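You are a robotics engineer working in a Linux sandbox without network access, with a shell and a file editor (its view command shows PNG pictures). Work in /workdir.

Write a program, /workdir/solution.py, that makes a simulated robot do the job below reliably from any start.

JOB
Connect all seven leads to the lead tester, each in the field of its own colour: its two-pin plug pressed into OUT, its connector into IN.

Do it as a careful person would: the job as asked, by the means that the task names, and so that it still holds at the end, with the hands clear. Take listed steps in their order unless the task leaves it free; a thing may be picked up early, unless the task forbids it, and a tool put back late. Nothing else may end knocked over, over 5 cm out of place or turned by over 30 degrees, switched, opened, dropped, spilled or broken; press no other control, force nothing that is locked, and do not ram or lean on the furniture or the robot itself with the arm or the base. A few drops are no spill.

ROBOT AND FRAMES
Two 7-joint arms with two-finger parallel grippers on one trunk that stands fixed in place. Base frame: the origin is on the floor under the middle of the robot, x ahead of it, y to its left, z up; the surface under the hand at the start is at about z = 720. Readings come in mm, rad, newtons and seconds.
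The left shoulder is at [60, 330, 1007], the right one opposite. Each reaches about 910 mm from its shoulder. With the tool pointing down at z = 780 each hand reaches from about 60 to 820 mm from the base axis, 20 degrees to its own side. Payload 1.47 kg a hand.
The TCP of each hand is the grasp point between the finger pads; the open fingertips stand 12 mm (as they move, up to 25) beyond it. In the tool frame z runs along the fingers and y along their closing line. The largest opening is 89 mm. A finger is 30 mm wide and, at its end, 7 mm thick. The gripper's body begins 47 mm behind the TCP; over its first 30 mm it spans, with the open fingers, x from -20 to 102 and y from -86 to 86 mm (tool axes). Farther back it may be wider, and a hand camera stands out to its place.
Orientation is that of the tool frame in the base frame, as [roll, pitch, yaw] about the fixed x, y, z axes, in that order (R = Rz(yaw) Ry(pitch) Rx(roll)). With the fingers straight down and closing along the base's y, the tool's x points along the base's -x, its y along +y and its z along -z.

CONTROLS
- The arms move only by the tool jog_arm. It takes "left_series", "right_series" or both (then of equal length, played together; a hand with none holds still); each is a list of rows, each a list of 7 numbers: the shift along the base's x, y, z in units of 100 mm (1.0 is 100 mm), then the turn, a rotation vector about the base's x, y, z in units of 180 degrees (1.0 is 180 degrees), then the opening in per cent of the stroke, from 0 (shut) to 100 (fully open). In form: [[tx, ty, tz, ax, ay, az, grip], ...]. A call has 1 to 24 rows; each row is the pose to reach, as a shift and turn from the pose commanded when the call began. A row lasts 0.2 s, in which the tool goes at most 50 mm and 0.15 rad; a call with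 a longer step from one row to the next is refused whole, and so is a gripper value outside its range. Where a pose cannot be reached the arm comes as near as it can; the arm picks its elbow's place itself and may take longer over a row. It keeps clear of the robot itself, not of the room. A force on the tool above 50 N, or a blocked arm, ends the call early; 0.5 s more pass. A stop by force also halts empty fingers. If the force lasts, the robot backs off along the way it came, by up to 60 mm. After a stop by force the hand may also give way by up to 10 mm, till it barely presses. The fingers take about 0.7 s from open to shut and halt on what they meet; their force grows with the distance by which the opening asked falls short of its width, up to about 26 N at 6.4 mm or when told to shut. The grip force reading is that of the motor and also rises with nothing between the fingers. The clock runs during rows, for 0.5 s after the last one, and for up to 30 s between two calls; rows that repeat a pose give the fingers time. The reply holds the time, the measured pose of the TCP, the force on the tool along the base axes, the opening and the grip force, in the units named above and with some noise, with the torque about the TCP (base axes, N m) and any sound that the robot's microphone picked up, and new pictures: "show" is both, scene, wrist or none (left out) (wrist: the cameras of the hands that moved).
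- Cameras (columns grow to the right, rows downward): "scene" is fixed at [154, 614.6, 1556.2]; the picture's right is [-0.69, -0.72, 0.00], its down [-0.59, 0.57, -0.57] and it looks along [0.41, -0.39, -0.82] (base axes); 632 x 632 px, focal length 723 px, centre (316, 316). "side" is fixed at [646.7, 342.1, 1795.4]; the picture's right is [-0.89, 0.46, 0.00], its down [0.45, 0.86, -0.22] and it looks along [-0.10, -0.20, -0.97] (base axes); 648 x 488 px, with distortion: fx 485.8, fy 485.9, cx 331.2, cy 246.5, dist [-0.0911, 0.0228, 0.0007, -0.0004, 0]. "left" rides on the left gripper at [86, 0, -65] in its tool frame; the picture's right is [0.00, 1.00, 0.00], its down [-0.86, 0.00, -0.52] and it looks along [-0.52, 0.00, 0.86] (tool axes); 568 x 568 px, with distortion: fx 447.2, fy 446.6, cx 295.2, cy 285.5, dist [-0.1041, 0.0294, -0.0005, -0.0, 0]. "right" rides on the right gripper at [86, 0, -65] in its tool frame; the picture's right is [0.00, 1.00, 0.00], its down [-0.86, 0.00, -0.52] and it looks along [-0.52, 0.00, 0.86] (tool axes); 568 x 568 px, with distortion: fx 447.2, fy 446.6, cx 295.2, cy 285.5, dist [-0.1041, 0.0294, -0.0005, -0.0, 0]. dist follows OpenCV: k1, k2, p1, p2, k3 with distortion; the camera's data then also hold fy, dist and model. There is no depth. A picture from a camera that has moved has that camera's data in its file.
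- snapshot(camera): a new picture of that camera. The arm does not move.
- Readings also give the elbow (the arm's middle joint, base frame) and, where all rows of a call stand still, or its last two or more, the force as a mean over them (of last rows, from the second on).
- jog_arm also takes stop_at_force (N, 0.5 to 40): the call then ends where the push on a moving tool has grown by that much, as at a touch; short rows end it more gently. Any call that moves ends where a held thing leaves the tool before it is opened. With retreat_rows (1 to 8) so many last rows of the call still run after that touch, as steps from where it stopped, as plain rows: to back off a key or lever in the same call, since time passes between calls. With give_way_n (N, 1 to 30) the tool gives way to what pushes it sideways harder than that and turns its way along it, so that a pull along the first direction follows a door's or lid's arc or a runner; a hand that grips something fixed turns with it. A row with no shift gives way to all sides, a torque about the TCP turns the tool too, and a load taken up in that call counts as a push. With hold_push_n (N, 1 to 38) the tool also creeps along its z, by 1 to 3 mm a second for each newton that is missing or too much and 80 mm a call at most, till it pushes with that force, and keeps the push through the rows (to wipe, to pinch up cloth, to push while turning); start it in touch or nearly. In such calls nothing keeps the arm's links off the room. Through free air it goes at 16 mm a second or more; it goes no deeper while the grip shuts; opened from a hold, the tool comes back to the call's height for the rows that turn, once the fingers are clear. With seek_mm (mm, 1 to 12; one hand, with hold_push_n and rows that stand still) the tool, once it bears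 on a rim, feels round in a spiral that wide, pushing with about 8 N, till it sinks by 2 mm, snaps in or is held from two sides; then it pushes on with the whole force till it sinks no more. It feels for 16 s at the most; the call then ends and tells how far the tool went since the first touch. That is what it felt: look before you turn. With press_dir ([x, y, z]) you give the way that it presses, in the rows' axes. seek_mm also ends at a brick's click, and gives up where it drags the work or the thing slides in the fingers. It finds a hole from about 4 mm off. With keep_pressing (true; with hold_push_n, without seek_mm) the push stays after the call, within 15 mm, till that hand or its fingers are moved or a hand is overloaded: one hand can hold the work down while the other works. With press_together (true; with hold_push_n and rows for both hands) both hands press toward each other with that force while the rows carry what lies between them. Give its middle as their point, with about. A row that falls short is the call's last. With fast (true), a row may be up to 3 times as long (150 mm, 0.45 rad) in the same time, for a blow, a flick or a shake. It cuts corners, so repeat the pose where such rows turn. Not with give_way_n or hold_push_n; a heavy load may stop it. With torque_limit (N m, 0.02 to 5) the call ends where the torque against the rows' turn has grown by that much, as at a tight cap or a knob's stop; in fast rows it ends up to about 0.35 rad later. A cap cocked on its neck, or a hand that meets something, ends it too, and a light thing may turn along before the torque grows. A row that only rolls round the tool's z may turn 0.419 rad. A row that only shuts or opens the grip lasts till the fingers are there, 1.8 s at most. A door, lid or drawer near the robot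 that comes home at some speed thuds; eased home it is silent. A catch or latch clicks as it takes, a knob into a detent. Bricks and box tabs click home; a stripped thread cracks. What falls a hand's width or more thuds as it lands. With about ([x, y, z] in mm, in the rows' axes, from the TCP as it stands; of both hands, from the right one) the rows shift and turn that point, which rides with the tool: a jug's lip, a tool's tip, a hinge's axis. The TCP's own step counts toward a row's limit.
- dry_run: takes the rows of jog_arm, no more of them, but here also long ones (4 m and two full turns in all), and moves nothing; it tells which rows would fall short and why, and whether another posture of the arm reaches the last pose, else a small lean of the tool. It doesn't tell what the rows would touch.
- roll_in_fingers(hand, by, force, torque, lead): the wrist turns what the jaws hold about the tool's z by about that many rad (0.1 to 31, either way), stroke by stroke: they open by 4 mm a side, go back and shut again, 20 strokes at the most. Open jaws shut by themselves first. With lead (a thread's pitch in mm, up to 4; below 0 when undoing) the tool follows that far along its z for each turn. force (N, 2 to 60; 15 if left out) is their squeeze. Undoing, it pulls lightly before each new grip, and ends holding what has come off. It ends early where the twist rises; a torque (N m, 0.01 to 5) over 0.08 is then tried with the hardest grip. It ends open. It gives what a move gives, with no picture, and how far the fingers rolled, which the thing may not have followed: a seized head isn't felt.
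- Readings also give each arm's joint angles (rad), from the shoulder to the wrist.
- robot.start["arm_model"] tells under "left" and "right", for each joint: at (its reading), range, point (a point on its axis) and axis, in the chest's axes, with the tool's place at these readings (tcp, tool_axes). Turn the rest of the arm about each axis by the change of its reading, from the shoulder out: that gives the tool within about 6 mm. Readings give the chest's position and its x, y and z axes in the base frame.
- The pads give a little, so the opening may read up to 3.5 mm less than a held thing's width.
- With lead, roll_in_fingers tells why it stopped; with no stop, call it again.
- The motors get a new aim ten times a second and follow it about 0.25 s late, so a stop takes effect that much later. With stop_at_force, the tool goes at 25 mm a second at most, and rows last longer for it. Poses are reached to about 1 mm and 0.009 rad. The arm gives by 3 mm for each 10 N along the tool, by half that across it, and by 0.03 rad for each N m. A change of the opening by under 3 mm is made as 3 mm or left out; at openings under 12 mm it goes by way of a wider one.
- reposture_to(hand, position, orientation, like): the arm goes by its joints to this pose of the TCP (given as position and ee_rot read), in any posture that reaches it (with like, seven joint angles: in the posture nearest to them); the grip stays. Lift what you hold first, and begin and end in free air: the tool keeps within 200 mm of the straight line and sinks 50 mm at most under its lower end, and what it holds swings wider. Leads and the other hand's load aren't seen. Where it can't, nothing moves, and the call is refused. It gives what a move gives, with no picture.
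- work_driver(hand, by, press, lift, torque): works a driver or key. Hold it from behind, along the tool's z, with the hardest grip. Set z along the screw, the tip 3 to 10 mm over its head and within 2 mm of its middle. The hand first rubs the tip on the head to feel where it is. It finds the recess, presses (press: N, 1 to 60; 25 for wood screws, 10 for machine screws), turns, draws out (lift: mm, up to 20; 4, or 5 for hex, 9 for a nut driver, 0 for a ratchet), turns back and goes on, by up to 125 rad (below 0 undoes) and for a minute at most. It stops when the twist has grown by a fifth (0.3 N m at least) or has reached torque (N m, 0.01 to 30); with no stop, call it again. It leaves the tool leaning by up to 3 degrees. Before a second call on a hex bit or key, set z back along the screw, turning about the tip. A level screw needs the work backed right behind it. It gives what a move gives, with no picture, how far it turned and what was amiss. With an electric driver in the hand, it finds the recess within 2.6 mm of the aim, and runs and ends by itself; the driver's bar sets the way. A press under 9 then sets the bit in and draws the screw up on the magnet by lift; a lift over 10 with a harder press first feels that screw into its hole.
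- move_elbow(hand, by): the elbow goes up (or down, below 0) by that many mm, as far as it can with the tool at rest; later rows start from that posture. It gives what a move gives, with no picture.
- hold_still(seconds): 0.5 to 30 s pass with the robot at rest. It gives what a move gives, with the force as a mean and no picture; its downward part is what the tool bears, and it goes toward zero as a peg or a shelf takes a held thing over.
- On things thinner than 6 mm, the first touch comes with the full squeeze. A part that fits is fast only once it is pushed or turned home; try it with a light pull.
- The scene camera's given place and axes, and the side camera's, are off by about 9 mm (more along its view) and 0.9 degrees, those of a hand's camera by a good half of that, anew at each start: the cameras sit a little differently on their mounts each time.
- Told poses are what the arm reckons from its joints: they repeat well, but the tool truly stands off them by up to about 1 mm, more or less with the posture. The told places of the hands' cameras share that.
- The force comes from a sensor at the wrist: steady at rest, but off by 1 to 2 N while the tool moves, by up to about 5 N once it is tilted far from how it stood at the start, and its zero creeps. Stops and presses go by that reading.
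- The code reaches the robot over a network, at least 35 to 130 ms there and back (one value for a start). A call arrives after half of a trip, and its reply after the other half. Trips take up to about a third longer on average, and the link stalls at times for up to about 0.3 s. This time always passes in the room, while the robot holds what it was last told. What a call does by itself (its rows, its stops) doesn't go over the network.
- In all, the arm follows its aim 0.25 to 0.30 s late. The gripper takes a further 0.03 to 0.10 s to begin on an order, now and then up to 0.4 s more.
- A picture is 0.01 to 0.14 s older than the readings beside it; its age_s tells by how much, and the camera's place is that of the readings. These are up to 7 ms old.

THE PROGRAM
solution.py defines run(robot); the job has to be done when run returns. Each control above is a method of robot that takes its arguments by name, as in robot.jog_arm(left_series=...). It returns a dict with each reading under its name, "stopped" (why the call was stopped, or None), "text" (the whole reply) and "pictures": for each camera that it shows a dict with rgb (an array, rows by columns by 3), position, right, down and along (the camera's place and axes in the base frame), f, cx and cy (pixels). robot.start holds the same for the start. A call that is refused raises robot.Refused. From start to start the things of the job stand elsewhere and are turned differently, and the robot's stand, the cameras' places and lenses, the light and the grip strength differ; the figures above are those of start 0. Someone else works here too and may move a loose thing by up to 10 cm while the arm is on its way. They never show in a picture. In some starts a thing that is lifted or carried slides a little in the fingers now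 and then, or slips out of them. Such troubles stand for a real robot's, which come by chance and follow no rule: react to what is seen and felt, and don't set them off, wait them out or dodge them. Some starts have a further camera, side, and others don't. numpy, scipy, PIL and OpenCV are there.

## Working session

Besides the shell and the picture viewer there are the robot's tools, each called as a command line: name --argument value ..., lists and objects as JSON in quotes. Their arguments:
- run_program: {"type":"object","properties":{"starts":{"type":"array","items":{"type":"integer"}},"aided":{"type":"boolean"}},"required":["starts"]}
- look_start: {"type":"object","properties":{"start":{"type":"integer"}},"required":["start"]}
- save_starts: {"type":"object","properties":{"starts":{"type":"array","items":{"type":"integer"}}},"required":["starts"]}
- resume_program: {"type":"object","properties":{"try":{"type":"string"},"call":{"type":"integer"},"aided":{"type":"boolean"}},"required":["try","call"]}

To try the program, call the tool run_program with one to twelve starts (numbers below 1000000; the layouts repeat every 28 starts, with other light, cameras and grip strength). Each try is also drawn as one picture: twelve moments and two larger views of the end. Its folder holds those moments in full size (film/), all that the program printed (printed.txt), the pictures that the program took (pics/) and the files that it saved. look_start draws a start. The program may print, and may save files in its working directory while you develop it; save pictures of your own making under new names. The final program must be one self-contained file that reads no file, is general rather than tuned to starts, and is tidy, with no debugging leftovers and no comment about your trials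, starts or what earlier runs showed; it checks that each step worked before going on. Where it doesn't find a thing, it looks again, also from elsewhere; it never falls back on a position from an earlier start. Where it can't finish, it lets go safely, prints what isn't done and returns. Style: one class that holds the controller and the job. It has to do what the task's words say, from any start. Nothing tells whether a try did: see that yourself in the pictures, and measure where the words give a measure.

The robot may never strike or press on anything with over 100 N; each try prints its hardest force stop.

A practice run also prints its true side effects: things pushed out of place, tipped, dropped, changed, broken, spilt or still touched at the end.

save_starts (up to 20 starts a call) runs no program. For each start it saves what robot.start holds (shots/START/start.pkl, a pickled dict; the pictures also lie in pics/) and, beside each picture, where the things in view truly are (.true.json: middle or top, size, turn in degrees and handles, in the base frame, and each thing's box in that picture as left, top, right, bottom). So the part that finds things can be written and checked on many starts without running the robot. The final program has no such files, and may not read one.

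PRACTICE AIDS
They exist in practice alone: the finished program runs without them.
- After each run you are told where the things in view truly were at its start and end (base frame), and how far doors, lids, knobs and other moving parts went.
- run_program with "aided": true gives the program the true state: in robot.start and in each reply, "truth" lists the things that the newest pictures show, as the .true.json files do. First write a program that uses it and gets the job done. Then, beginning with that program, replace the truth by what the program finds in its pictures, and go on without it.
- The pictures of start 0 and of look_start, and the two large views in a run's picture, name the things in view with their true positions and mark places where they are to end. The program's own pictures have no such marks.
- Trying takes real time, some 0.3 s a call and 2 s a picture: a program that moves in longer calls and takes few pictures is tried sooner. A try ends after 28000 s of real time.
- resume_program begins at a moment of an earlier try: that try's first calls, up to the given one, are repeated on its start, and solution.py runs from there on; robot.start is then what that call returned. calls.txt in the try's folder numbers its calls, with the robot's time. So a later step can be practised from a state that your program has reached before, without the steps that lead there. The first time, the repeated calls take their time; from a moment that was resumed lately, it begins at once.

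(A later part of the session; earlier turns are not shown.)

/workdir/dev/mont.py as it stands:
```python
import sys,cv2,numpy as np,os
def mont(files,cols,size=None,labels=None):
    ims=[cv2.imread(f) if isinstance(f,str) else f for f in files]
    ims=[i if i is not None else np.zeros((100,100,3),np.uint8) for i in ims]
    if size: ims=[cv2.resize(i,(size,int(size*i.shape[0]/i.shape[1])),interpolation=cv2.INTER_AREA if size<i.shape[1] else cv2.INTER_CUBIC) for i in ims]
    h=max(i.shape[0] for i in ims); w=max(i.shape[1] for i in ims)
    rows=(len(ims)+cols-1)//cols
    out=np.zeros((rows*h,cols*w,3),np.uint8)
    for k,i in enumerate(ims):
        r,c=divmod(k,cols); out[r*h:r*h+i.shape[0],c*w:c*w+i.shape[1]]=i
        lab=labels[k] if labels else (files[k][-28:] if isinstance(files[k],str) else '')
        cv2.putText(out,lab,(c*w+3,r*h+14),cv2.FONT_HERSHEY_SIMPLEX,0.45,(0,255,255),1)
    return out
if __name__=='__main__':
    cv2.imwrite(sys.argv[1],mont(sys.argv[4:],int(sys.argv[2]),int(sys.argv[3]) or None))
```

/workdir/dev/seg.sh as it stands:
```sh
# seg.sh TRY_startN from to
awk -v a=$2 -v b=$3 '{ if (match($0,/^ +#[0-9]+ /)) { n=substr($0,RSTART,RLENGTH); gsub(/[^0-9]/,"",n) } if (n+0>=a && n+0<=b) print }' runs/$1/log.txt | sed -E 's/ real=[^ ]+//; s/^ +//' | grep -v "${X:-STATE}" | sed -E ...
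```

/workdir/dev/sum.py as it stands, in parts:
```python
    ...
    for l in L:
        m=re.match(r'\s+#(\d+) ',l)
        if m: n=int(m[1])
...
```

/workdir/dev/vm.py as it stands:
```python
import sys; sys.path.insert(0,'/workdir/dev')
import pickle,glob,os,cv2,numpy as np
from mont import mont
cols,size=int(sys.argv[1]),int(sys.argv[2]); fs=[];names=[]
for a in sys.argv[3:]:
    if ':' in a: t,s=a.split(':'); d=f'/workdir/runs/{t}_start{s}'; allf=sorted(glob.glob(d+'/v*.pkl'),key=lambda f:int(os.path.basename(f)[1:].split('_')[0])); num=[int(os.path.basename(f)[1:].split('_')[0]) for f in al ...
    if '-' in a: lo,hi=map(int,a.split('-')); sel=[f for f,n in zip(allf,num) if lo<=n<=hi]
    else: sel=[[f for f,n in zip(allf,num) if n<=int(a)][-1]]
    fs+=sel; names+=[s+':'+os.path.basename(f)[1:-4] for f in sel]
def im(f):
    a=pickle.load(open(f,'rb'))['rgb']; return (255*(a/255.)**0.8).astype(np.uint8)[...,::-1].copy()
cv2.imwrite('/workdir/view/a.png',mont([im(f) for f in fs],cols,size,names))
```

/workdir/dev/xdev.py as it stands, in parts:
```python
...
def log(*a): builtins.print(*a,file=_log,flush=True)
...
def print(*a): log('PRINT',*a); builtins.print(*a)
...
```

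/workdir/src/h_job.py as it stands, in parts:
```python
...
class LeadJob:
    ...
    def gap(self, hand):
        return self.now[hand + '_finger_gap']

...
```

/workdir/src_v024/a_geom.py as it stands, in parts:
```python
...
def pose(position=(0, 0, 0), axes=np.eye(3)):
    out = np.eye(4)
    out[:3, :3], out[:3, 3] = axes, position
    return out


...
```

```bash
cd /workdir; X='STATE\|hold\|^<\(aim\|advance\|grip\)\|^>grip\|^>advance' W=210 sh dev/seg.sh 025_start0 174 322; python3 dev/vm.py 5 320 025:0 174-322
```

```text
#174 jog r n=1 t=344 p=[445.6, 31.1, 980.1] F=[0.1, 0.6, 0.0] gap=88.9
>aim plan(left plug~ pick [757.9 177.1 745.8] x=[-15  99   0] z=[   0    0 -100] grip [-3.   0.  18.3] x=[100   0   0] z=[   0    0 -100] w=28.0 cost=8.5)
#176 jog r n=1 t=345 p=[445.5, 31.7, 1012.1] F=[-0.1, 0.1, -0.2] gap=88.9
#177 rep r n=0 t=347 p=[203.0, -417.5, 1121.1] F=[0.1, 0.3, 0.1] gap=88.9
#178 rep l n=0 t=352 p=[689.2, 191.9, 1012.1] F=[0.1, -0.2, -0.5] gap=88.4
#179 jog l n=5 t=355 p=[759.2, 177.3, 816.7] F=[0.0, -0.1, -0.4] gap=88.4
#180 look left plug:[758.0, 181.0, 727.0] yaw 10.0 tilt 90 connector:[809.0, 188.0, 727.0] yaw 10.0 tilt 90
#181 jog l n=4 t=357 p=[758.9, 178.6, 769.9] F=[-0.1, 0.1, -0.2] gap=41.6
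#182 jog l n=1 t=359 p=[759.5, 178.4, 746.3] F=[-0.1, -0.1, -0.5] gap=41.6
#183 jog l n=1 t=360 p=[759.5, 178.4, 746.2] F=[-0.1, -0.1, -0.4] gap=28.3
#184 jog l n=22 t=365 p=[537.3, 191.8, 1159.0] F=[0.2, 0.0, -0.7] gap=28.3
#185 jog l n=22 t=370 p=[394.3, 153.6, 1062.2] F=[-0.2, 0.0, -0.4] gap=28.3
#186 jog l n=11 t=373 p=[414.9, 19.7, 769.0] F=[0.0, -0.1, -0.4] gap=28.3
#187 jog l n=3 t=375 p=[415.4, 20.6, 746.1] F=[0.0, 0.1, 0.0] gap=28.3 stopped in row 3 (left hand): the force on the tool changed by as much as was asked; the commanded pose now lies on the row's line, as far 
#188 jog l n=1 t=376 p=[415.2, 20.5, 746.0] F=[-0.2, 0.0, -0.4] gap=37.2
#189 jog l n=3 t=377 p=[415.1, 19.9, 801.1] F=[-0.1, 0.0, -0.6] gap=37.2
#190 jog l n=5 t=378 p=[375.3, 20.3, 980.4] F=[0.0, -0.2, -0.7] gap=37.2
#191 jog l n=1 t=380 p=[375.4, 20.2, 980.5] F=[0.1, -0.1, -0.6] gap=88.9
#192 jog l n=2 t=381 p=[379.0, -13.5, 917.1] F=[0.1, 0.1, -0.3] gap=88.9
#193 look left plug:[413.0, 16.0, 728.0] yaw 178.0 tilt 87 connector:[318.0, 297.0, 727.0] yaw 51.0 tilt 90
#194 jog l n=6 t=383 p=[362.0, 136.5, 874.0] F=[-0.1, -0.2, -0.5] gap=88.9
#195 look left plug:[413.0, 16.0, 728.0] yaw 178.0 tilt 87 connector:[318.0, 297.0, 727.0] yaw 51.0 tilt 90
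fits 2 ('brown', 'plug') (fit(like=0.85 score=1943 [413.5  15.7 727.5] x=[  -5 -100    0] z=[  0   0 100]),fit(like=0.85 score=1961 [413.5  15.7 727.5] x=[  -5 -100    0] z=[  0   0 100]))
fits 2 ('brown', 'connector') ()
>locate brown
#196 jog l n=6 t=386 p=[384.6, -36.6, 1036.8] F=[0.0, -0.2, -0.4] gap=88.9
#197 look left plug:[413.0, 16.0, 728.0] yaw 178.0 tilt 87 connector:[318.0, 297.0, 727.0] yaw 51.0 tilt 90
#198 jog l n=5 t=388 p=[355.5, 159.5, 1027.8] F=[0.0, 0.0, -0.7] gap=88.9
#199 look left plug:[413.0, 16.0, 728.0] yaw 178.0 tilt 87 connector:[318.0, 297.0, 727.0] yaw 51.0 tilt 90
fits 2 ('brown', 'plug') (fit(like=0.87 score=2076 [413.8  15.6 727.5] x=[  -4 -100    0] z=[  0   0 100]),fit(like=0.86 score=2087 [413.8  15.6 727.5] x=[  -4 -100    0] z=[  0   0 100]))
fits 2 ('brown', 'connector') (fit(like=0.84 score=1694 [318.5 296.6 727. ] x=[-78  63   0] z=[  0   0 100]),fit(like=0.32 score=1489 [414.1  28.6 727. ] x=[  -5 -100    0] z=[  0   0 100]))
#200 jog l n=4 t=392 p=[308.2, 261.7, 920.4] F=[-0.4, -0.2, -0.6] gap=88.9
#201 look left plug:[413.0, 16.0, 728.0] yaw 178.0 tilt 87 connector:[318.0, 297.0, 727.0] yaw 51.0 tilt 90
#202 jog l n=3 t=394 p=[308.3, 261.3, 1013.8] F=[0.3, 0.2, -0.7] gap=88.9
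#203 rep l n=0 t=396 p=[310.2, 395.4, 1038.8] F=[0.1, -0.1, -0.3] gap=88.9
#204 jog l n=4 t=397 p=[309.7, 396.4, 895.7] F=[0.2, -0.2, -0.2] gap=88.9
#205 look left plug:[413.0, 16.0, 728.0] yaw 178.0 tilt 87 connector:[318.0, 297.0, 727.0] yaw 51.0 tilt 90
fits 2 ('brown', 'plug') (fit(like=0.23 score=972 [309.2 303.2 733.8] x=[-78  58  24] z=[62 77 14]),fit(like=0.22 score=975 [309.2 303.1 733.8] x=[-78  58  23] z=[-62 -78 -13]))
fits 2 ('brown', 'connector') (fit(like=0.87 score=1695 [318.1 297.2 727. ] x=[-78  63   0] z=[  0   0 100]),fit(like=0.87 score=1703 [318.1 297.1 727. ] x=[-78  63   0] z=[  0   0 100]))
>aim plan(right connector pick [333.4 284.8 749.3] x=[-55  44  71] z=[-55  44 -71] grip [-19.8   0.   22.3] x=[71  0 71] z=[ 71   0 -71] w=21.0 cost=2.3)
#206 jog l n=4 t=401 p=[310.4, 396.4, 1037.8] F=[-0.1, -0.1, -0.5] gap=88.9
#207 rep l n=0 t=403 p=[202.4, 417.4, 1121.4] F=[0.4, 0.0, -0.6] gap=88.9
#208 rep r n=0 t=406 p=[332.9, 285.1, 1018.4] F=[0.3, 1.1, -0.6] gap=88.9
#209 jog r n=5 t=408 p=[334.7, 284.4, 819.8] F=[0.8, 1.2, -1.1] gap=88.9
#210 look right plug:[413.0, 16.0, 728.0] yaw 178.0 tilt 87 connector:[318.0, 297.0, 727.0] yaw 51.0 tilt 90
#211 jog r n=4 t=410 p=[332.9, 284.6, 774.7] F=[0.7, 1.4, -0.7] gap=35.6
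#212 jog r n=1 t=411 p=[332.3, 284.3, 749.2] F=[0.9, 1.4, -0.6] gap=35.6
#213 jog r n=1 t=412 p=[333.1, 283.5, 749.2] F=[0.3, 1.3, -0.7] gap=20.8
#214 jog r n=22 t=417 p=[354.6, 93.3, 1159.3] F=[-0.1, 0.0, -0.7] gap=21.3
#215 jog r n=15 t=421 p=[483.1, -59.9, 1115.6] F=[0.0, 0.0, -0.3] gap=21.3
>catch left
>see_hanging left (brown,plug)
#216 rep l n=0 t=423 p=[328.9, -41.5, 1027.3] F=[0.2, 0.1, -0.9] gap=88.9
#217 jog l n=1 t=424 p=[329.3, -40.4, 995.0] F=[0.1, -0.1, -0.9] gap=88.9
#231 look right plug:[414.0, -51.0, 793.0] yaw 76.0 tilt 11 connector:[481.0, -60.0, 1085.0] yaw -89.0 tilt 45
#232 look left plug:[414.0, -51.0, 793.0] yaw 76.0 tilt 11 connector:[481.0, -60.0, 1085.0] yaw -89.0 tilt 45
fits 2 ('brown', 'plug') (fit(like=0.85 score=1369 [414.  -51.2 793. ] x=[ 17   1 -99] z=[-96  23 -16]),fit(like=0.85 score=1376 [414.  -51.2 793. ] x=[ 17   1 -98] z=[ 96 -24  17]))
<see_hanging <[414.  -51.2 793. ] x=[ 17   1 -99] z=[-96  23 -16]> [17.0s]
#233 jog l n=8 t=445 p=[350.2, -39.9, 848.8] F=[-0.2, 0.0, -0.8] gap=58.0
#234 jog l n=3 t=446 p=[397.2, -47.6, 811.3] F=[0.1, 0.2, -1.0] gap=58.0
#235 jog l n=1 t=448 p=[397.4, -47.6, 811.3] F=[0.1, 0.2, -1.0] gap=28.3
>gather
#236 jog l n=22 t=454 p=[397.4, -47.6, 811.3] F=[0.2, 0.3, -0.8] gap=28.3
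#237 jog l n=22 t=460 p=[398.2, 4.9, 824.9] F=[0.2, 0.1, -0.9] gap=28.3
#238 jog l n=16 t=470 p=[400.6, 109.6, 930.0] F=[0.4, 0.1, -0.9] gap=28.3
#239 mov l n=0 t=471 p=[400.6, 109.5, 929.7] F=[0.3, 0.2, -0.7] gap=28.3
#240 jog l n=11 t=479 p=[496.4, 82.4, 893.0] F=[0.2, 0.1, -0.8] gap=28.3
#241 look left plug:[510.0, 85.0, 872.0] yaw 99.0 tilt 1 connector:[600.0, -135.0, 904.0] yaw 73.0 tilt 45
<gather SETBACK the tester is not where it was
PRINT brown setback: the tester is not where it was
>recover
>put_down right
#242 jog l n=11 t=486 p=[400.6, 110.0, 930.3] F=[0.3, -0.1, -0.7] gap=28.3
#243 jog r n=16 t=494 p=[429.8, -107.9, 774.4] F=[0.7, 4.0, 1.0] gap=20.8
#244 jog r n=3 t=495 p=[429.5, -107.9, 772.2] F=[0.9, 2.8, 0.5] gap=20.8 stopped in row 2 (right hand): the force on the tool changed by as much as was asked; the commanded pose now lies on the row's line, as f
#245 jog r n=1 t=497 p=[430.2, -107.8, 771.7] F=[1.2, 0.1, -2.2] gap=29.9
#246 jog r n=3 t=498 p=[436.4, -148.7, 809.9] F=[1.3, 0.3, -2.4] gap=29.9
#247 jog r n=6 t=500 p=[397.1, -219.0, 979.9] F=[-0.1, 0.3, -0.2] gap=29.9
#248 jog r n=1 t=502 p=[397.2, -218.9, 979.8] F=[-0.1, 0.2, -0.4] gap=88.9
>put_down left
#249 jog r n=1 t=502 p=[396.0, -218.5, 1012.4] F=[-0.1, 0.3, -0.5] gap=88.9
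#250 rep r n=0 t=504 p=[203.2, -417.3, 1121.1] F=[0.1, 0.0, 0.0] gap=88.9
#251 jog l n=22 t=518 p=[387.6, 189.8, 1140.4] F=[0.2, 0.0, -0.7] gap=28.3
#252 jog l n=14 t=535 p=[415.7, 20.2, 772.6] F=[-0.4, 0.2, -0.3] gap=28.3
#253 jog l n=3 t=537 p=[415.1, 20.4, 748.0] F=[-0.5, 0.2, -0.5] gap=28.3 stops so far: 1, the hardest at 50 N stopped in row 3 (left hand): the force on the tool passed its limit at 50 N (the readings are from 
#254 jog l n=1 t=538 p=[415.1, 20.4, 748.0] F=[-0.3, 0.1, -0.3] gap=36.9 stops so far: 1, the hardest at 50 N
#255 jog l n=3 t=539 p=[408.2, 61.0, 784.5] F=[0.0, 0.0, -0.4] gap=37.2 stops so far: 1, the hardest at 50 N
#256 jog l n=6 t=541 p=[368.2, 61.0, 980.1] F=[0.1, 0.2, -0.4] gap=37.2 stops so far: 1, the hardest at 50 N
#257 jog l n=1 t=542 p=[368.4, 60.9, 980.1] F=[0.3, 0.3, -0.4] gap=88.9 stops so far: 1, the hardest at 50 N
#258 jog l n=1 t=544 p=[368.9, 61.0, 1010.9] F=[0.2, 0.3, -0.5] gap=88.9 stops so far: 1, the hardest at 50 N
#259 rep l n=0 t=546 p=[429.4, -49.4, 1022.8] F=[0.3, 0.4, -0.5] gap=88.9 stops so far: 1, the hardest at 50 N
#260 jog l n=3 t=548 p=[429.2, -48.5, 924.1] F=[0.2, 0.4, -0.4] gap=88.9 stops so far: 1, the hardest at 50 N
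#261 look left plug:[367.0, 33.0, 727.0] yaw 151.0 tilt 90 connector:[432.0, 98.0, 727.0] yaw 26.0 tilt 90
#262 jog l n=6 t=550 p=[407.6, 101.2, 900.4] F=[-0.1, 0.3, -0.6] gap=88.9 stops so far: 1, the hardest at 50 N
#263 look left plug:[367.0, 33.0, 727.0] yaw 151.0 tilt 90 connector:[432.0, 98.0, 727.0] yaw 26.0 tilt 90
fits 2 ('brown', 'plug') (fit(like=0.85 score=1953 [367.6  33.5 727.5] x=[-49 -87   0] z=[  0   0 100]),fit(like=0.84 score=1962 [367.6  33.5 727.5] x=[-49 -87   0] z=[  0   0 100]))
fits 2 ('brown', 'connector') (fit(like=0.71 score=1668 [432.6  98.1 727. ] x=[ 42 -91   0] z=[  0   0 100]),fit(like=0.69 score=1533 [432.3  96.3 727.7] x=[ 49 -84 -23] z=[-23  14 -96]))
>take_stock
#264 jog l n=6 t=554 p=[380.2, 300.0, 1060.4] F=[0.4, 0.6, -0.4] gap=88.9 stops so far: 1, the hardest at 50 N
#265 look left plug:[367.0, 33.0, 727.0] yaw 151.0 tilt 90 connector:[432.0, 98.0, 727.0] yaw 26.0 tilt 90
#266 jog l n=4 t=555 p=[520.3, 290.4, 1059.2] F=[-0.1, 0.4, -0.7] gap=88.9 stops so far: 1, the hardest at 50 N
#267 look left plug:[367.0, 33.0, 727.0] yaw 151.0 tilt 90 connector:[432.0, 98.0, 727.0] yaw 26.0 tilt 90
#268 jog l n=5 t=557 p=[519.8, 99.8, 1060.4] F=[0.1, 0.6, -0.8] gap=88.9 stops so far: 1, the hardest at 50 N
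#269 look left plug:[367.0, 33.0, 727.0] yaw 151.0 tilt 90 connector:[432.0, 98.0, 727.0] yaw 26.0 tilt 90
#270 jog l n=4 t=558 p=[368.9, 100.3, 1059.7] F=[0.2, 0.4, -0.4] gap=88.9 stops so far: 1, the hardest at 50 N
#271 look left plug:[367.0, 33.0, 727.0] yaw 151.0 tilt 90 connector:[432.0, 98.0, 727.0] yaw 26.0 tilt 90
#272 rep l n=0 t=561 p=[202.3, 417.3, 1121.5] F=[0.3, 0.2, -0.2] gap=88.9 stops so far: 1, the hardest at 50 N
#273 jog r n=9 t=563 p=[380.1, -299.3, 1060.3] F=[0.2, 0.1, -0.2] gap=88.9 stops so far: 1, the hardest at 50 N
#274 look right plug:[367.0, 33.0, 727.0] yaw 151.0 tilt 90 connector:[432.0, 98.0, 727.0] yaw 26.0 tilt 90
#275 jog r n=4 t=565 p=[519.6, -290.9, 1059.4] F=[0.0, -0.2, -0.7] gap=88.9 stops so far: 1, the hardest at 50 N
#276 look right plug:[367.0, 33.0, 727.0] yaw 151.0 tilt 90 connector:[432.0, 98.0, 727.0] yaw 26.0 tilt 90
#277 jog r n=7 t=568 p=[520.2, -20.3, 1060.6] F=[0.0, 0.1, -0.3] gap=88.9 stops so far: 1, the hardest at 50 N
#278 look right plug:[367.0, 33.0, 727.0] yaw 151.0 tilt 90 connector:[432.0, 98.0, 727.0] yaw 26.0 tilt 90
#279 jog r n=4 t=571 p=[370.1, -19.5, 1059.3] F=[0.2, 0.3, -0.5] gap=88.9 stops so far: 1, the hardest at 50 N
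#280 look right plug:[367.0, 33.0, 727.0] yaw 151.0 tilt 90 connector:[432.0, 98.0, 727.0] yaw 26.0 tilt 90
#281 jog r n=5 t=574 p=[539.2, 66.2, 956.2] F=[0.0, 0.1, -0.4] gap=88.9 stops so far: 1, the hardest at 50 N
#282 look right plug:[367.0, 33.0, 727.0] yaw 151.0 tilt 90 connector:[432.0, 98.0, 727.0] yaw 26.0 tilt 90
#283 jog r n=10 t=577 p=[486.4, 75.2, 884.4] F=[0.3, -0.9, -1.8] gap=88.9 stops so far: 1, the hardest at 50 N
#284 look right plug:[367.0, 33.0, 727.0] yaw 151.0 tilt 90 connector:[432.0, 98.0, 727.0] yaw 26.0 tilt 90
#285 jog r n=17 t=582 p=[575.9, 6.9, 879.5] F=[0.6, 0.4, -1.0] gap=88.9 stops so far: 1, the hardest at 50 N
#286 look right plug:[367.0, 33.0, 727.0] yaw 151.0 tilt 90 connector:[432.0, 98.0, 727.0] yaw 26.0 tilt 90
#287 jog r n=15 t=586 p=[524.3, -33.7, 831.2] F=[1.7, -0.3, -3.5] gap=88.9 stops so far: 1, the hardest at 50 N
#288 look right plug:[367.0, 33.0, 727.0] yaw 151.0 tilt 90 connector:[432.0, 98.0, 727.0] yaw 26.0 tilt 90
#289 jog r n=5 t=587 p=[524.1, -34.5, 1019.3] F=[1.7, -0.3, -3.6] gap=88.9 stops so far: 1, the hardest at 50 N
#290 rep r n=0 t=590 p=[202.3, -417.5, 1121.8] F=[0.0, 0.2, -0.6] gap=88.9 stops so far: 1, the hardest at 50 N
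#291 jog l n=11 t=593 p=[529.4, 206.0, 954.5] F=[0.1, 0.2, -0.2] gap=88.9 stops so far: 1, the hardest at 50 N
#292 look left plug:[367.0, 33.0, 727.0] yaw 151.0 tilt 90 connector:[432.0, 98.0, 727.0] yaw 26.0 tilt 90
#293 jog l n=2 t=595 p=[529.6, 205.0, 1011.7] F=[0.0, 0.4, -0.1] gap=88.9 stops so far: 1, the hardest at 50 N
#294 rep l n=0 t=597 p=[476.8, 195.6, 1019.1] F=[0.1, 0.5, -0.2] gap=88.9 stops so far: 1, the hardest at 50 N
#295 jog l n=3 t=598 p=[477.1, 195.7, 885.8] F=[-0.1, 0.2, -0.4] gap=88.9 stops so far: 1, the hardest at 50 N
#296 look left plug:[367.0, 33.0, 727.0] yaw 151.0 tilt 90 connector:[432.0, 98.0, 727.0] yaw 26.0 tilt 90
#297 jog l n=17 t=602 p=[565.9, 264.5, 879.2] F=[0.3, 0.2, -0.1] gap=88.9 stops so far: 1, the hardest at 50 N
#298 look left plug:[367.0, 33.0, 727.0] yaw 151.0 tilt 90 connector:[432.0, 98.0, 727.0] yaw 26.0 tilt 90
#299 jog l n=6 t=604 p=[514.2, 304.6, 831.4] F=[0.1, 0.0, 0.0] gap=88.9 stops so far: 1, the hardest at 50 N
#300 look left plug:[367.0, 33.0, 727.0] yaw 151.0 tilt 90 connector:[432.0, 98.0, 727.0] yaw 26.0 tilt 90
>aim plan(left plug pick [378.4  52.1 748.1] x=[-31 -53  79] z=[-40 -68 -62] grip [-21.8   0.   20.6] x=[62  0 79] z=[ 79   0 -62] w=28.0 cost=2.0)
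#301 jog l n=17 t=619 p=[378.9, 51.8, 817.4] F=[0.1, 0.0, 0.2] gap=88.9 stops so far: 1, the hardest at 50 N
#302 look left plug:[367.0, 33.0, 727.0] yaw 151.0 tilt 90 connector:[432.0, 98.0, 727.0] yaw 26.0 tilt 90
#303 jog l n=3 t=621 p=[377.5, 52.4, 773.2] F=[0.1, -0.1, 0.1] gap=41.6 stops so far: 1, the hardest at 50 N
#304 jog l n=1 t=623 p=[378.7, 52.4, 748.2] F=[0.2, 0.1, 0.1] gap=41.6 stops so far: 1, the hardest at 50 N
#305 jog l n=1 t=624 p=[378.9, 52.4, 748.2] F=[0.1, 0.0, 0.2] gap=28.1 stops so far: 1, the hardest at 50 N
#306 jog l n=22 t=629 p=[404.0, 55.5, 1160.3] F=[0.0, 0.0, -0.4] gap=28.1 stops so far: 1, the hardest at 50 N
#307 jog l n=11 t=632 p=[438.7, 60.2, 1115.4] F=[0.1, 0.1, -0.4] gap=28.1 stops so far: 1, the hardest at 50 N
>catch right
>see_hanging right (brown,connector)
#308 rep r n=0 t=634 p=[283.6, 41.7, 1027.6] F=[0.5, -0.7, -1.8] gap=88.9 stops so far: 1, the hardest at 50 N
#309 jog r n=1 t=635 p=[284.0, 40.4, 994.6] F=[0.6, -0.8, -1.8] gap=88.9 stops so far: 1, the hardest at 50 N
#315 look left plug:[436.0, 60.0, 1084.0] yaw -91.0 tilt 38 connector:[402.0, 120.0, 857.0] yaw -95.0 tilt 134
#316 look right plug:[436.0, 60.0, 1084.0] yaw -91.0 tilt 38 connector:[402.0, 120.0, 857.0] yaw -95.0 tilt 134
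fits 2 ('brown', 'connector') (fit(like=0.61 score=1217 [402.5 119.7 854.9] x=[ 46 -57 -68] z=[86 10 50]),fit(like=0.28 score=669 [337.7 104.8 906.7] x=[ 71 -21 -68] z=[-25 -97   5]))
<see_hanging <[402.5 119.7 854.9] x=[ 46 -57 -68] z=[86 10 50]> [5.8s]
#317 jog r n=13 t=640 p=[266.3, 107.3, 906.8] F=[1.1, -1.2, -2.4] gap=50.7 stops so far: 1, the hardest at 50 N
#318 jog r n=7 t=642 p=[266.8, 107.8, 906.4] F=[1.0, -1.5, -2.8] gap=50.7 stops so far: 2, the hardest at 50 N stopped in row 2 (left hand): the arm was blocked (arm near the other arm); the commanded pose is n
<catch SETBACK stopped in row 2 (left hand): the arm was blocked (arm near the other arm); the commanded pose is now the measured one
PRINT brown setback: stopped in row 2 (left hand): the arm was blocked (arm near the other arm); the commanded pose is now the measured one
>recover
#319 jog r n=1 t=643 p=[267.0, 107.8, 906.8] F=[1.0, -1.3, -2.6] gap=60.1 stops so far: 2, the hardest at 50 N
#320 jog r n=3 t=644 p=[266.1, 108.5, 906.8] F=[1.1, -1.5, -2.8] gap=60.1 stops so far: 2, the hardest at 50 N
#321 jog r n=9 t=647 p=[226.2, 38.1, 979.3] F=[-0.1, 0.2, -0.5] gap=60.1 stops so far: 2, the hardest at 50 N
#322 jog r n=1 t=649 p=[226.2, 38.1, 979.4] F=[0.0, 0.1, -0.4] gap=88.9 stops so far: 2, the hardest at 50 N
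>put_down left
```

View /workdir/view/a.png

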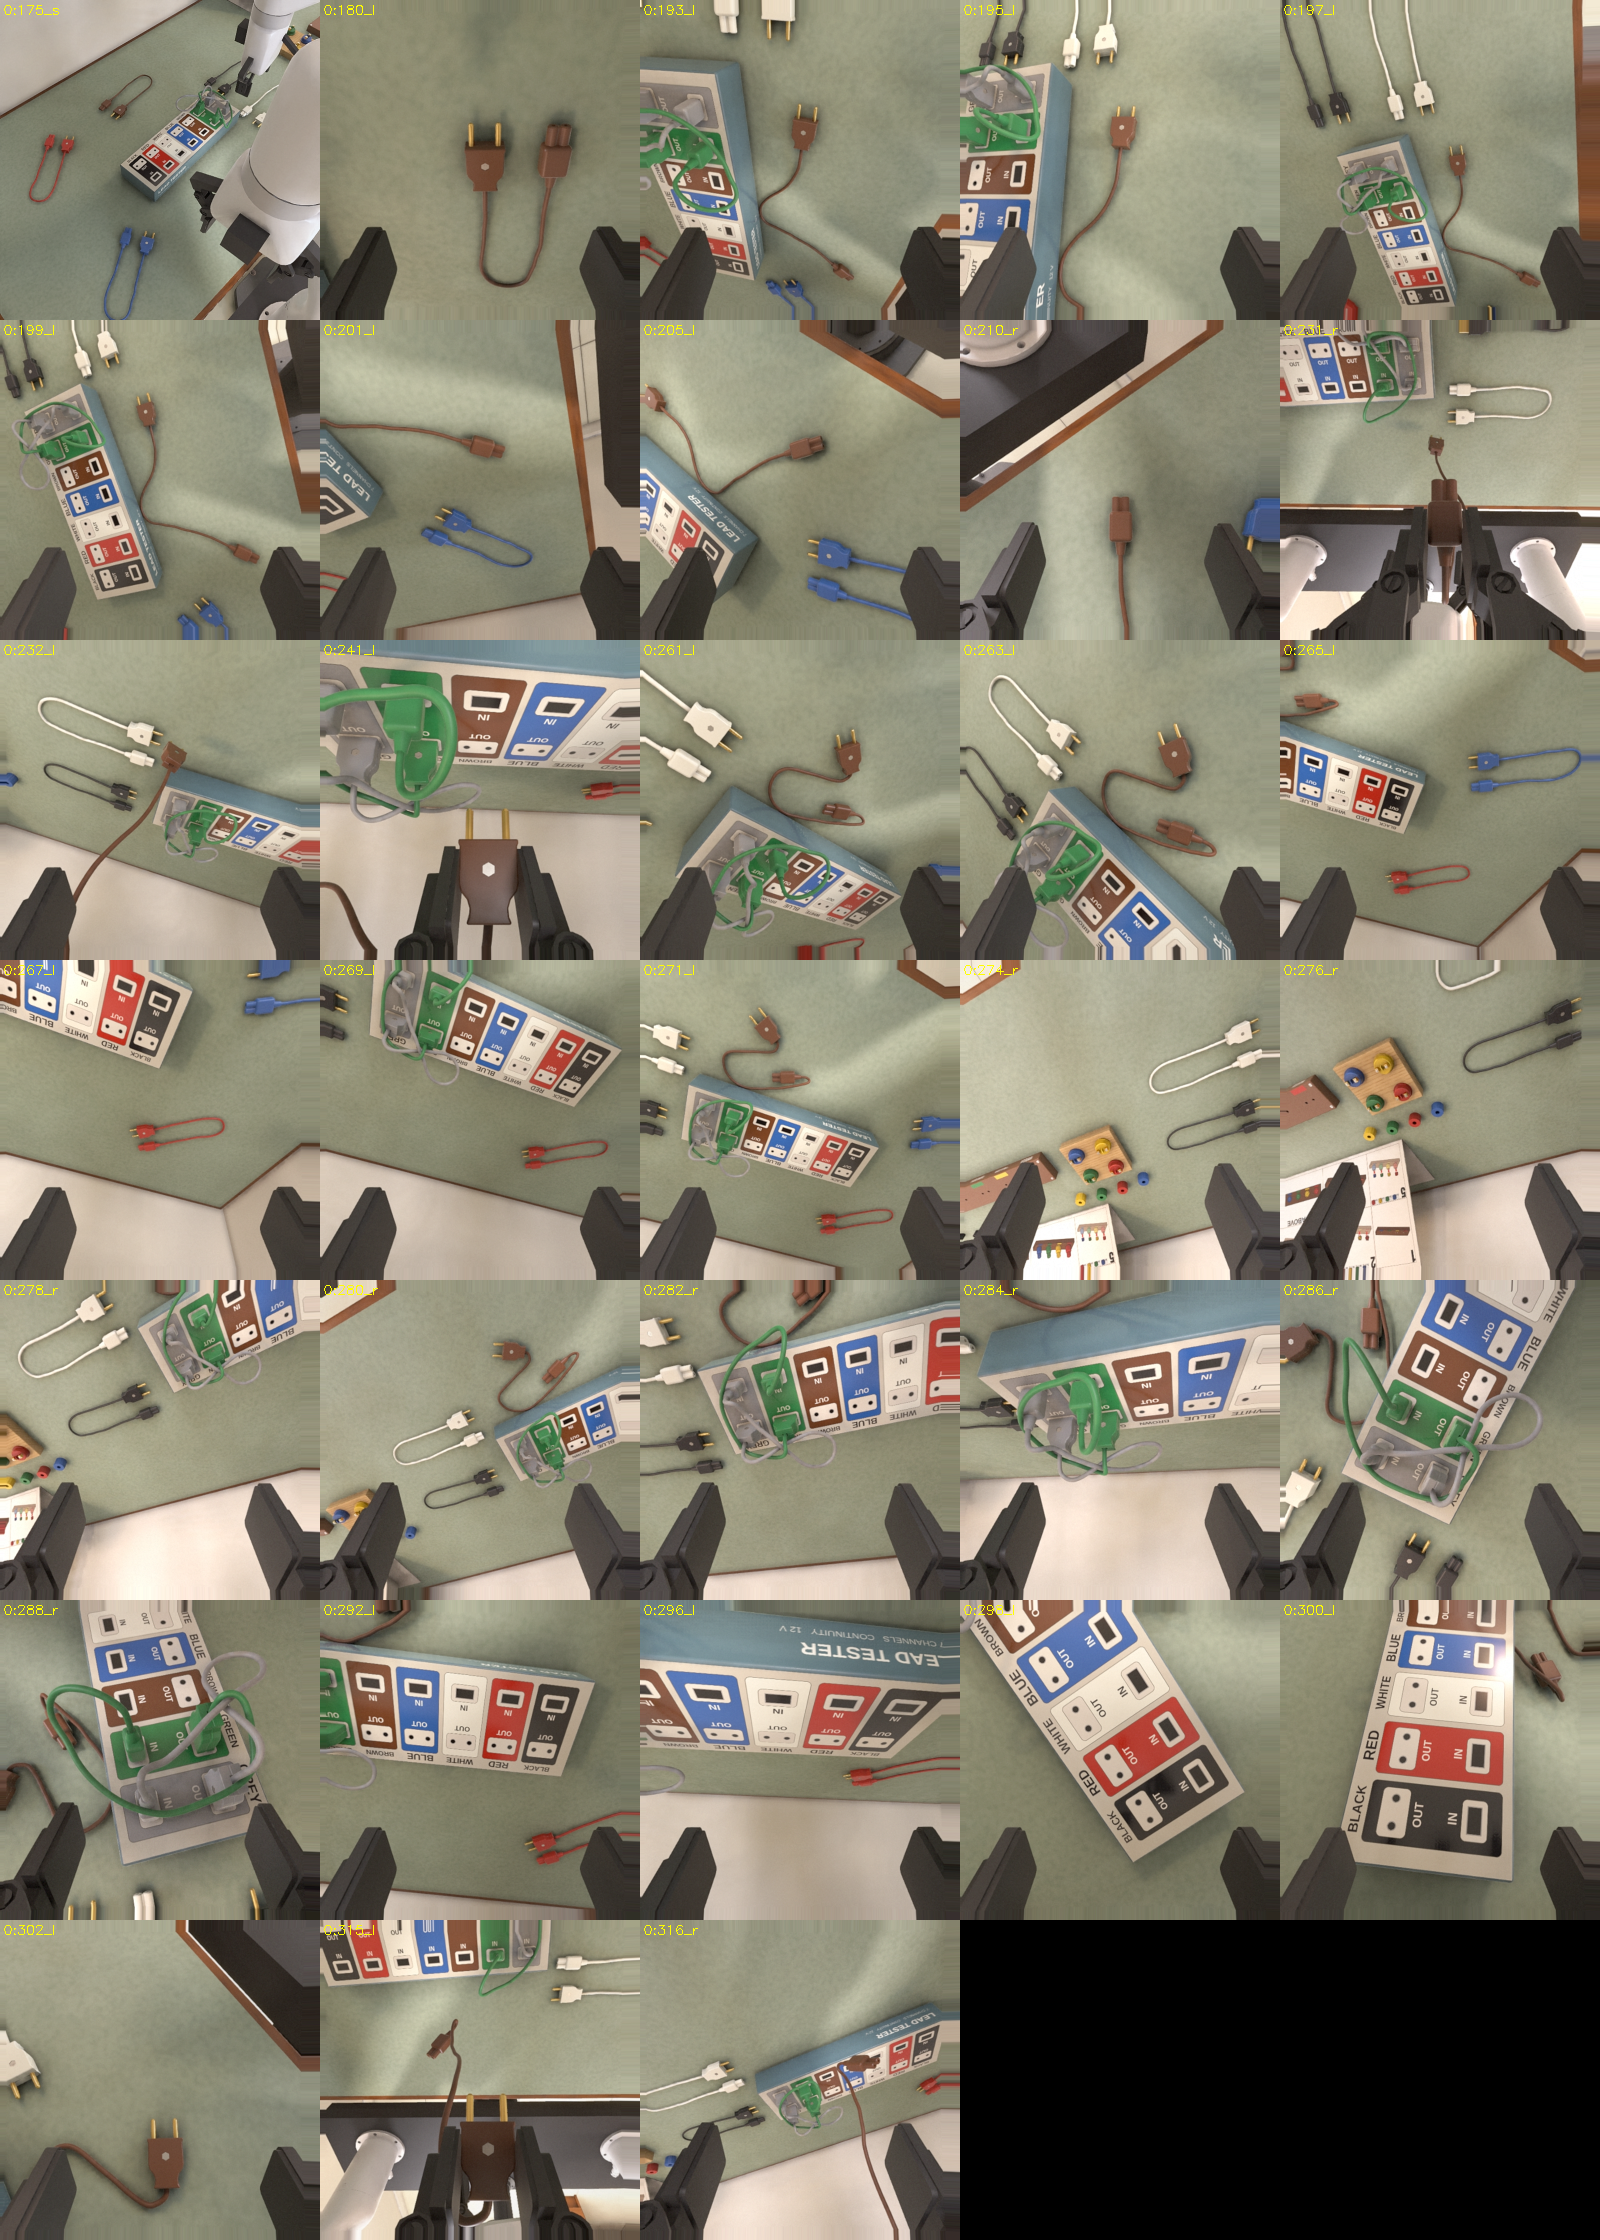

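```bash
cd /workdir; cat > dev/sg.py <<'E'
# sg.py TRY START from to  -- compact log segment
import sys,re,os
t,s,a,b=sys.argv[1],sys.argv[2],int(sys.argv[3]),int(sys.argv[4]); n=0; gap={}; out=[]; lastlook=''
def r0(txt): return re.sub(r'(-?\d+\.\d*)',lambda m:str(round(float(m[1]))),txt)
for l in open(f'/workdir/runs/{t}_start{s}/log.txt'):
    m=re.match(r'\s+#(\d+) ',l)
    if m: n=int(m[1])
    if not a<=n<=b: continue
    l=l.strip(); l=re.sub(r' stops so far: \d+, the hardest at \d+ N','',l)
    if re.match(r'STATE|<(aim|advance|grip|see_hanging <)|>(grip|advance|see_hanging)|PRINT',l) or ' hold t=' in l: continue
    m=re.match(r'#(\d+) (\w+) (\w) n=(\d+) t=\S+ real=\S+ p=\[(.*?)\] F=\[(.*?)\] gap=(\S+) q=\[(.*?)\](.*)',l)
    if m:
        F=[float(x) for x in m[6].split(',')]; g=float(m[7]); h=m[3]
        x=f"{m[1]}{'' if m[2]=='jog' else m[2]}{h}({(m[5] if os.environ.get('P') else r0(m[5])).replace(' ','')})"
        if max(map(abs,F))>2.5: x+=f"F{r0(m[6]).replace(' ','')}"
        if abs(g-gap.get(h,0))>0.45 and g<85: x+=f'g{g}'
        gap[h]=g
        if os.environ.get('Q'): x+='q'+re.sub(r'(-?\d+\.\d*)',lambda m:'%.2f'%float(m[1]),m[8]).replace(' ','')
        e=m[9].strip(); e=re.sub(r'; the commanded pose.*','',e).replace('the force on the tool changed by as much as was asked','touch').replace('stopped in row','row')
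        out.append(' '+x+(' «'+e[:int(os.environ.get('E',130))]+'»' if e else ''))
    elif ' look ' in l:
        w=l.split(); tr=r0(' '.join(w[3:])).replace(', ',',').replace(' yaw ',' y').replace(' tilt ',' t').replace('plug:','P').replace('connector:','C')
        out.append(f' {w[0][1:]}LOOK{w[2][0]}'+('' if tr==lastlook else ' '+tr+';')); lastlook=tr
    else:
        l=re.sub(r'\s+',' ',l).replace('[ ','[').replace(' ]',']')
        if l.startswith('fits'): l=re.sub(r',fit\(.*','',l); l=re.sub(r"fits \d \('\w+', '(\w)\w+'\)",r'fit\1',l).replace('(fit(','(')
        out.append('\n'+l[:int(os.environ.get('W',170))])
print(''.join(out))
E
echo ---0 blue; python3 dev/sg.py 025 0 470 490; echo ---0 white; P=1 E=200 python3 dev/sg.py 025 0 540 576; echo ---1 blue;  python3 dev/sg.py 025 1 262 296; echo ---1 white; Q=1 python3 dev/sg.py 025 1 474 484
```

```text
---0 blue
 470l(545,136,829)g28.1 471l(544,135,805) «the left tool went since the first touch: [-0.6, -0.3, -13.5] heard: snap row 2 (left hand): it sank and bears again, or is held f» 472l(544,135,805)g36.9 473l(514,134,850) 474l(514,133,850) 475l(513,134,1020) 476repl(202,418,1121)
>put_down right 477r(380,126,773)F2,0,-3g21.3 478r(380,126,751) «row 3 (right hand): touch» 479r(380,126,751)F2,0,-3g29.9 480r(382,87,790)F2,0,-3 481r(343,86,980) 482r(342,87,980) 483r(342,87,1012) 484repr(203,-417,1122) 485repl(381,102,1022) 486l(380,99,927) 487LOOKl P[564,137,785] y94 t0 C[379,140,727] y0 t90; 488l(376,253,900) 489LOOKl
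fitc (like=0.89 score=1717 [379. 140.4 727.] x=[-1 100 0] z=[0 0 100])
>aim plan(right connector pick [379.2 120.7 749.3] x=[-1 71 71] z=[-1 71 -71] grip [-19.8 0. 22.3] x=[71 0 71] z=[71 0 -71] w=21.0 cost=1.6) 490l(375,252,1039)
---0 white
 546LOOKl P[436,60,1088] y-90 t31 C[364,40,819] y121 t6; 547LOOKr
fitc (like=0.67 score=821 [363.5 40. 819.2] x=[-1 -10 -99] z=[75 65 -7]) 548r(322.5,24.1,890.6)g50.7 549r(353.0,35.3,840.9) 550r(352.8,35.1,841.0)g21.3
>gather 551l(432.8,85.0,1080.2)g28.1 552l(409.2,96.3,1063.3) 553l(380.2,110.0,929.6) 554movl(380.3,110.1,929.9) 555l(465.7,178.9,893.6) 556LOOKl P[481,181,871] y95 t1 C[545,-47,911] y73 t30; 557l(543.7,183.6,831.3)F-4,-2,0
>press_in left 558LOOKl P[559,185,809] y95 t1 C[544,-47,911] y73 t30; 559l(546.0,185.8,829.4) 560l(544.5,184.0,811.0) «the left tool went since the first touch: [-1.8, -1.7, -13.3] row 2 (left hand): it sank and bears again, or is held from two sides» 561l(544.4,184.0,810.9)F1,0,6 «the left tool went since the first touch: [-0.1, 0.0, -0.1]» 562l(541.7,185.0,828.1)
>sweep left 563l(518.0,182.4,833.7) 564l(517.1,182.3,824.3) «row 6 (left hand): touch» 565l(517.3,182.8,826.7) 566l(550.5,182.8,826.9)F-3,-1,0 «row 2 (left hand): touch» 567l(545.5,187.0,829.4) 568l(544.2,184.2,810.7) «the left tool went since the first touch: [-1.3, -2.2, -13.5] row 2 (left hand): it sank and bears again, or is held from two sides» 569l(544.1,184.1,810.6)F0,0,8 «the left tool went since the first touch: [0.0, -0.1, -0.1]» 570l(542.1,185.7,828.8) 571l(545.6,184.7,836.0) 572l(544.1,184.2,810.9) «the left tool went since the first touch: [-1.2, 0.3, -12.5] row 2 (left hand): it sank and bears again, or is held from two sides» 573l(544.0,184.1,810.8)F3,0,6 «the left tool went since the first touch: [-0.1, -0.1, -0.1]» 574l(541.7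,185.2,827.9) 575l(505.1,181.7,894.2)
>put_down left 576l(381.1,109.9,930.8)
---1 blue
 262l(374,110,929)g28.1 263movl(375,110,930) 264movr(420,-110,930)g21.2 265l(452,145,894) 266LOOKl P[471,149,872] y102 t1 C[562,-65,912] y73 t44; 267l(529,161,830)
>press_in left 268LOOKl P[549,165,808] y102 t0 C[562,-65,912] y73 t44; 269l(530,161,830) 270l(530,160,806) «the left tool went since the first touch: [-0.8, -0.1, -13.3] heard: snap row 2 (left hand): it sank and bears again, or is held f» 271l(530,160,806)g36.4 272l(494,154,847)g36.9 273l(495,154,847)F0,3,1 274l(494,153,1031) 275repl(203,417,1121)
>put_down right 276r(372,127,773) 277r(372,127,748) «row 3 (right hand): touch» 278r(372,127,748)g30.0 279r(380,89,787) 280r(340,88,980) 281r(340,89,980) 282r(340,89,1013) 283repr(202,-417,1122) 284repl(382,98,1024) 285l(381,97,922) 286LOOKl P[549,164,785] y102 t0 C[378,95,732] y-19 t90; 287l(354,247,901) 288LOOKl
fitc (like=0.89 score=1679 [378.6 96.1 732.5] x=[-32 -95 -2] z=[-89 29 35])
>pull_out (blue,plug) 289l(355,247,1038) 290repl(464,147,1034) 291l(464,146,888) 292l(491,153,860)g39.6 293l(536,162,808)F0,2,3 294l(536,161,808)F0,0,3g28.1 295l(536,164,855) «heard: pop» 296l(377,230,1160)
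---1 white
 474LOOKr P[395,-51,793] y74 t4 C[462,-60,1086] y-90 t45; 475LOOKl P[395,-51,793] y74 t4 C[463,-60,1086] y-90 t45;
fitp (like=0.58 score=896 [393.8 -50.7 794.4] x=[-1 3 -100] z=[95 -31 -2]) 476l(343,-36,862)g57.6q0.33,-0.02,0.67,2.52,-1.46,0.45,-1.15 «hardest press of base, trunk or arm so far: 33 N» 477l(380,-47,816)q0.32,0.25,0.62,2.40,-1.75,0.53,-0.99 «hardest press of base, trunk or arm so far: 33 N» 478l(380,-46,816)g28.1q0.32,0.24,0.62,2.40,-1.75,0.53,-0.99 «hardest press of base, trunk or arm so far: 33 N»
>gather 479l(380,-46,816)q0.32,0.25,0.62,2.40,-1.75,0.53,-0.99 «hardest press of base, trunk or arm so far: 33 N» 480l(378,24,831)q0.15,0.02,0.64,2.55,-0.80,0.35,-1.67 «hardest press of base, trunk or arm so far: 33 N» 481l(375,110,930)q0.16,-0.27,0.43,2.40,0.13,0.99,-2.35 «hardest press of base, trunk or arm so far: 33 N» 482movl(375,110,930)q0.16,-0.27,0.43,2.40,0.13,0.99,-2.35 «hardest press of base, trunk or arm so far: 33 N» 483movr(419,-110,930)g21.2q0.18,-0.13,0.37,2.28,0.05,0.98,-2.34 «hardest press of base, trunk or arm so far: 33 N»
<gather SETBACK the hands cannot bring it to its field
>recover
>put_down right 484l(376,110,930)q0.16,-0.26,0.43,2.40,0.13,0.99,-2.35 «hardest press of base, trunk or arm so far: 33 N»
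```

```bash
cd /workdir; for s in 0 1 2 3; do grep -m1 -B3 "hardest press" runs/025_start$s/log.txt | cut -c1-330; echo; done; sed -i 's/l=l.strip(); l=re.sub/l=re.sub(r" hardest press of base, trunk or arm so far: \\d+ N","",l.strip()); l=re.sub/' dev/sg.py; python3 dev/vm.py 4 400 025:0 556 558 1017-1022 025:1 702-706 025:3 820-824 025:2 224 292
```

```text
    #390 jog l n=22 t=761 real=12.7/628 p=[378.8, 92.6, 796.6] F=[-0.2, 0.6, 0.0] gap=28.1 q=[1.85, -1.696, -1.812, 2.382, -0.951, 0.974, -1.197]
    #391 jog l n=1 t=764 real=1.7/630 p=[381.9, 80.0, 771.0] F=[-0.4, 0.5, 0.4] gap=28.1 q=[1.89, -1.717, -1.904, 2.335, -0.904, 0.895, -1.306]
    #392 jog l n=3 t=765 real=1.3/631 p=[382.8, 79.8, 746.1] F=[-0.5, 0.3, 0.2] gap=28.1 q=[1.902, -1.737, -1.958, 2.306, -0.934, 0.871, -1.347] the left forearm leant on something, up to 30 N
    #393 jog l n=1 t=766 real=1.0/632 p=[382.5, 79.8, 745.1] F=[-0.3, 0.4, 0.7] gap=36.9 q=[1.906, -1.733, -1.958, 2.306, -0.935, 0.871, -1.344] the left forearm leant on something, up to 33 N hardest press of base, trunk or arm so far: 33 N
```

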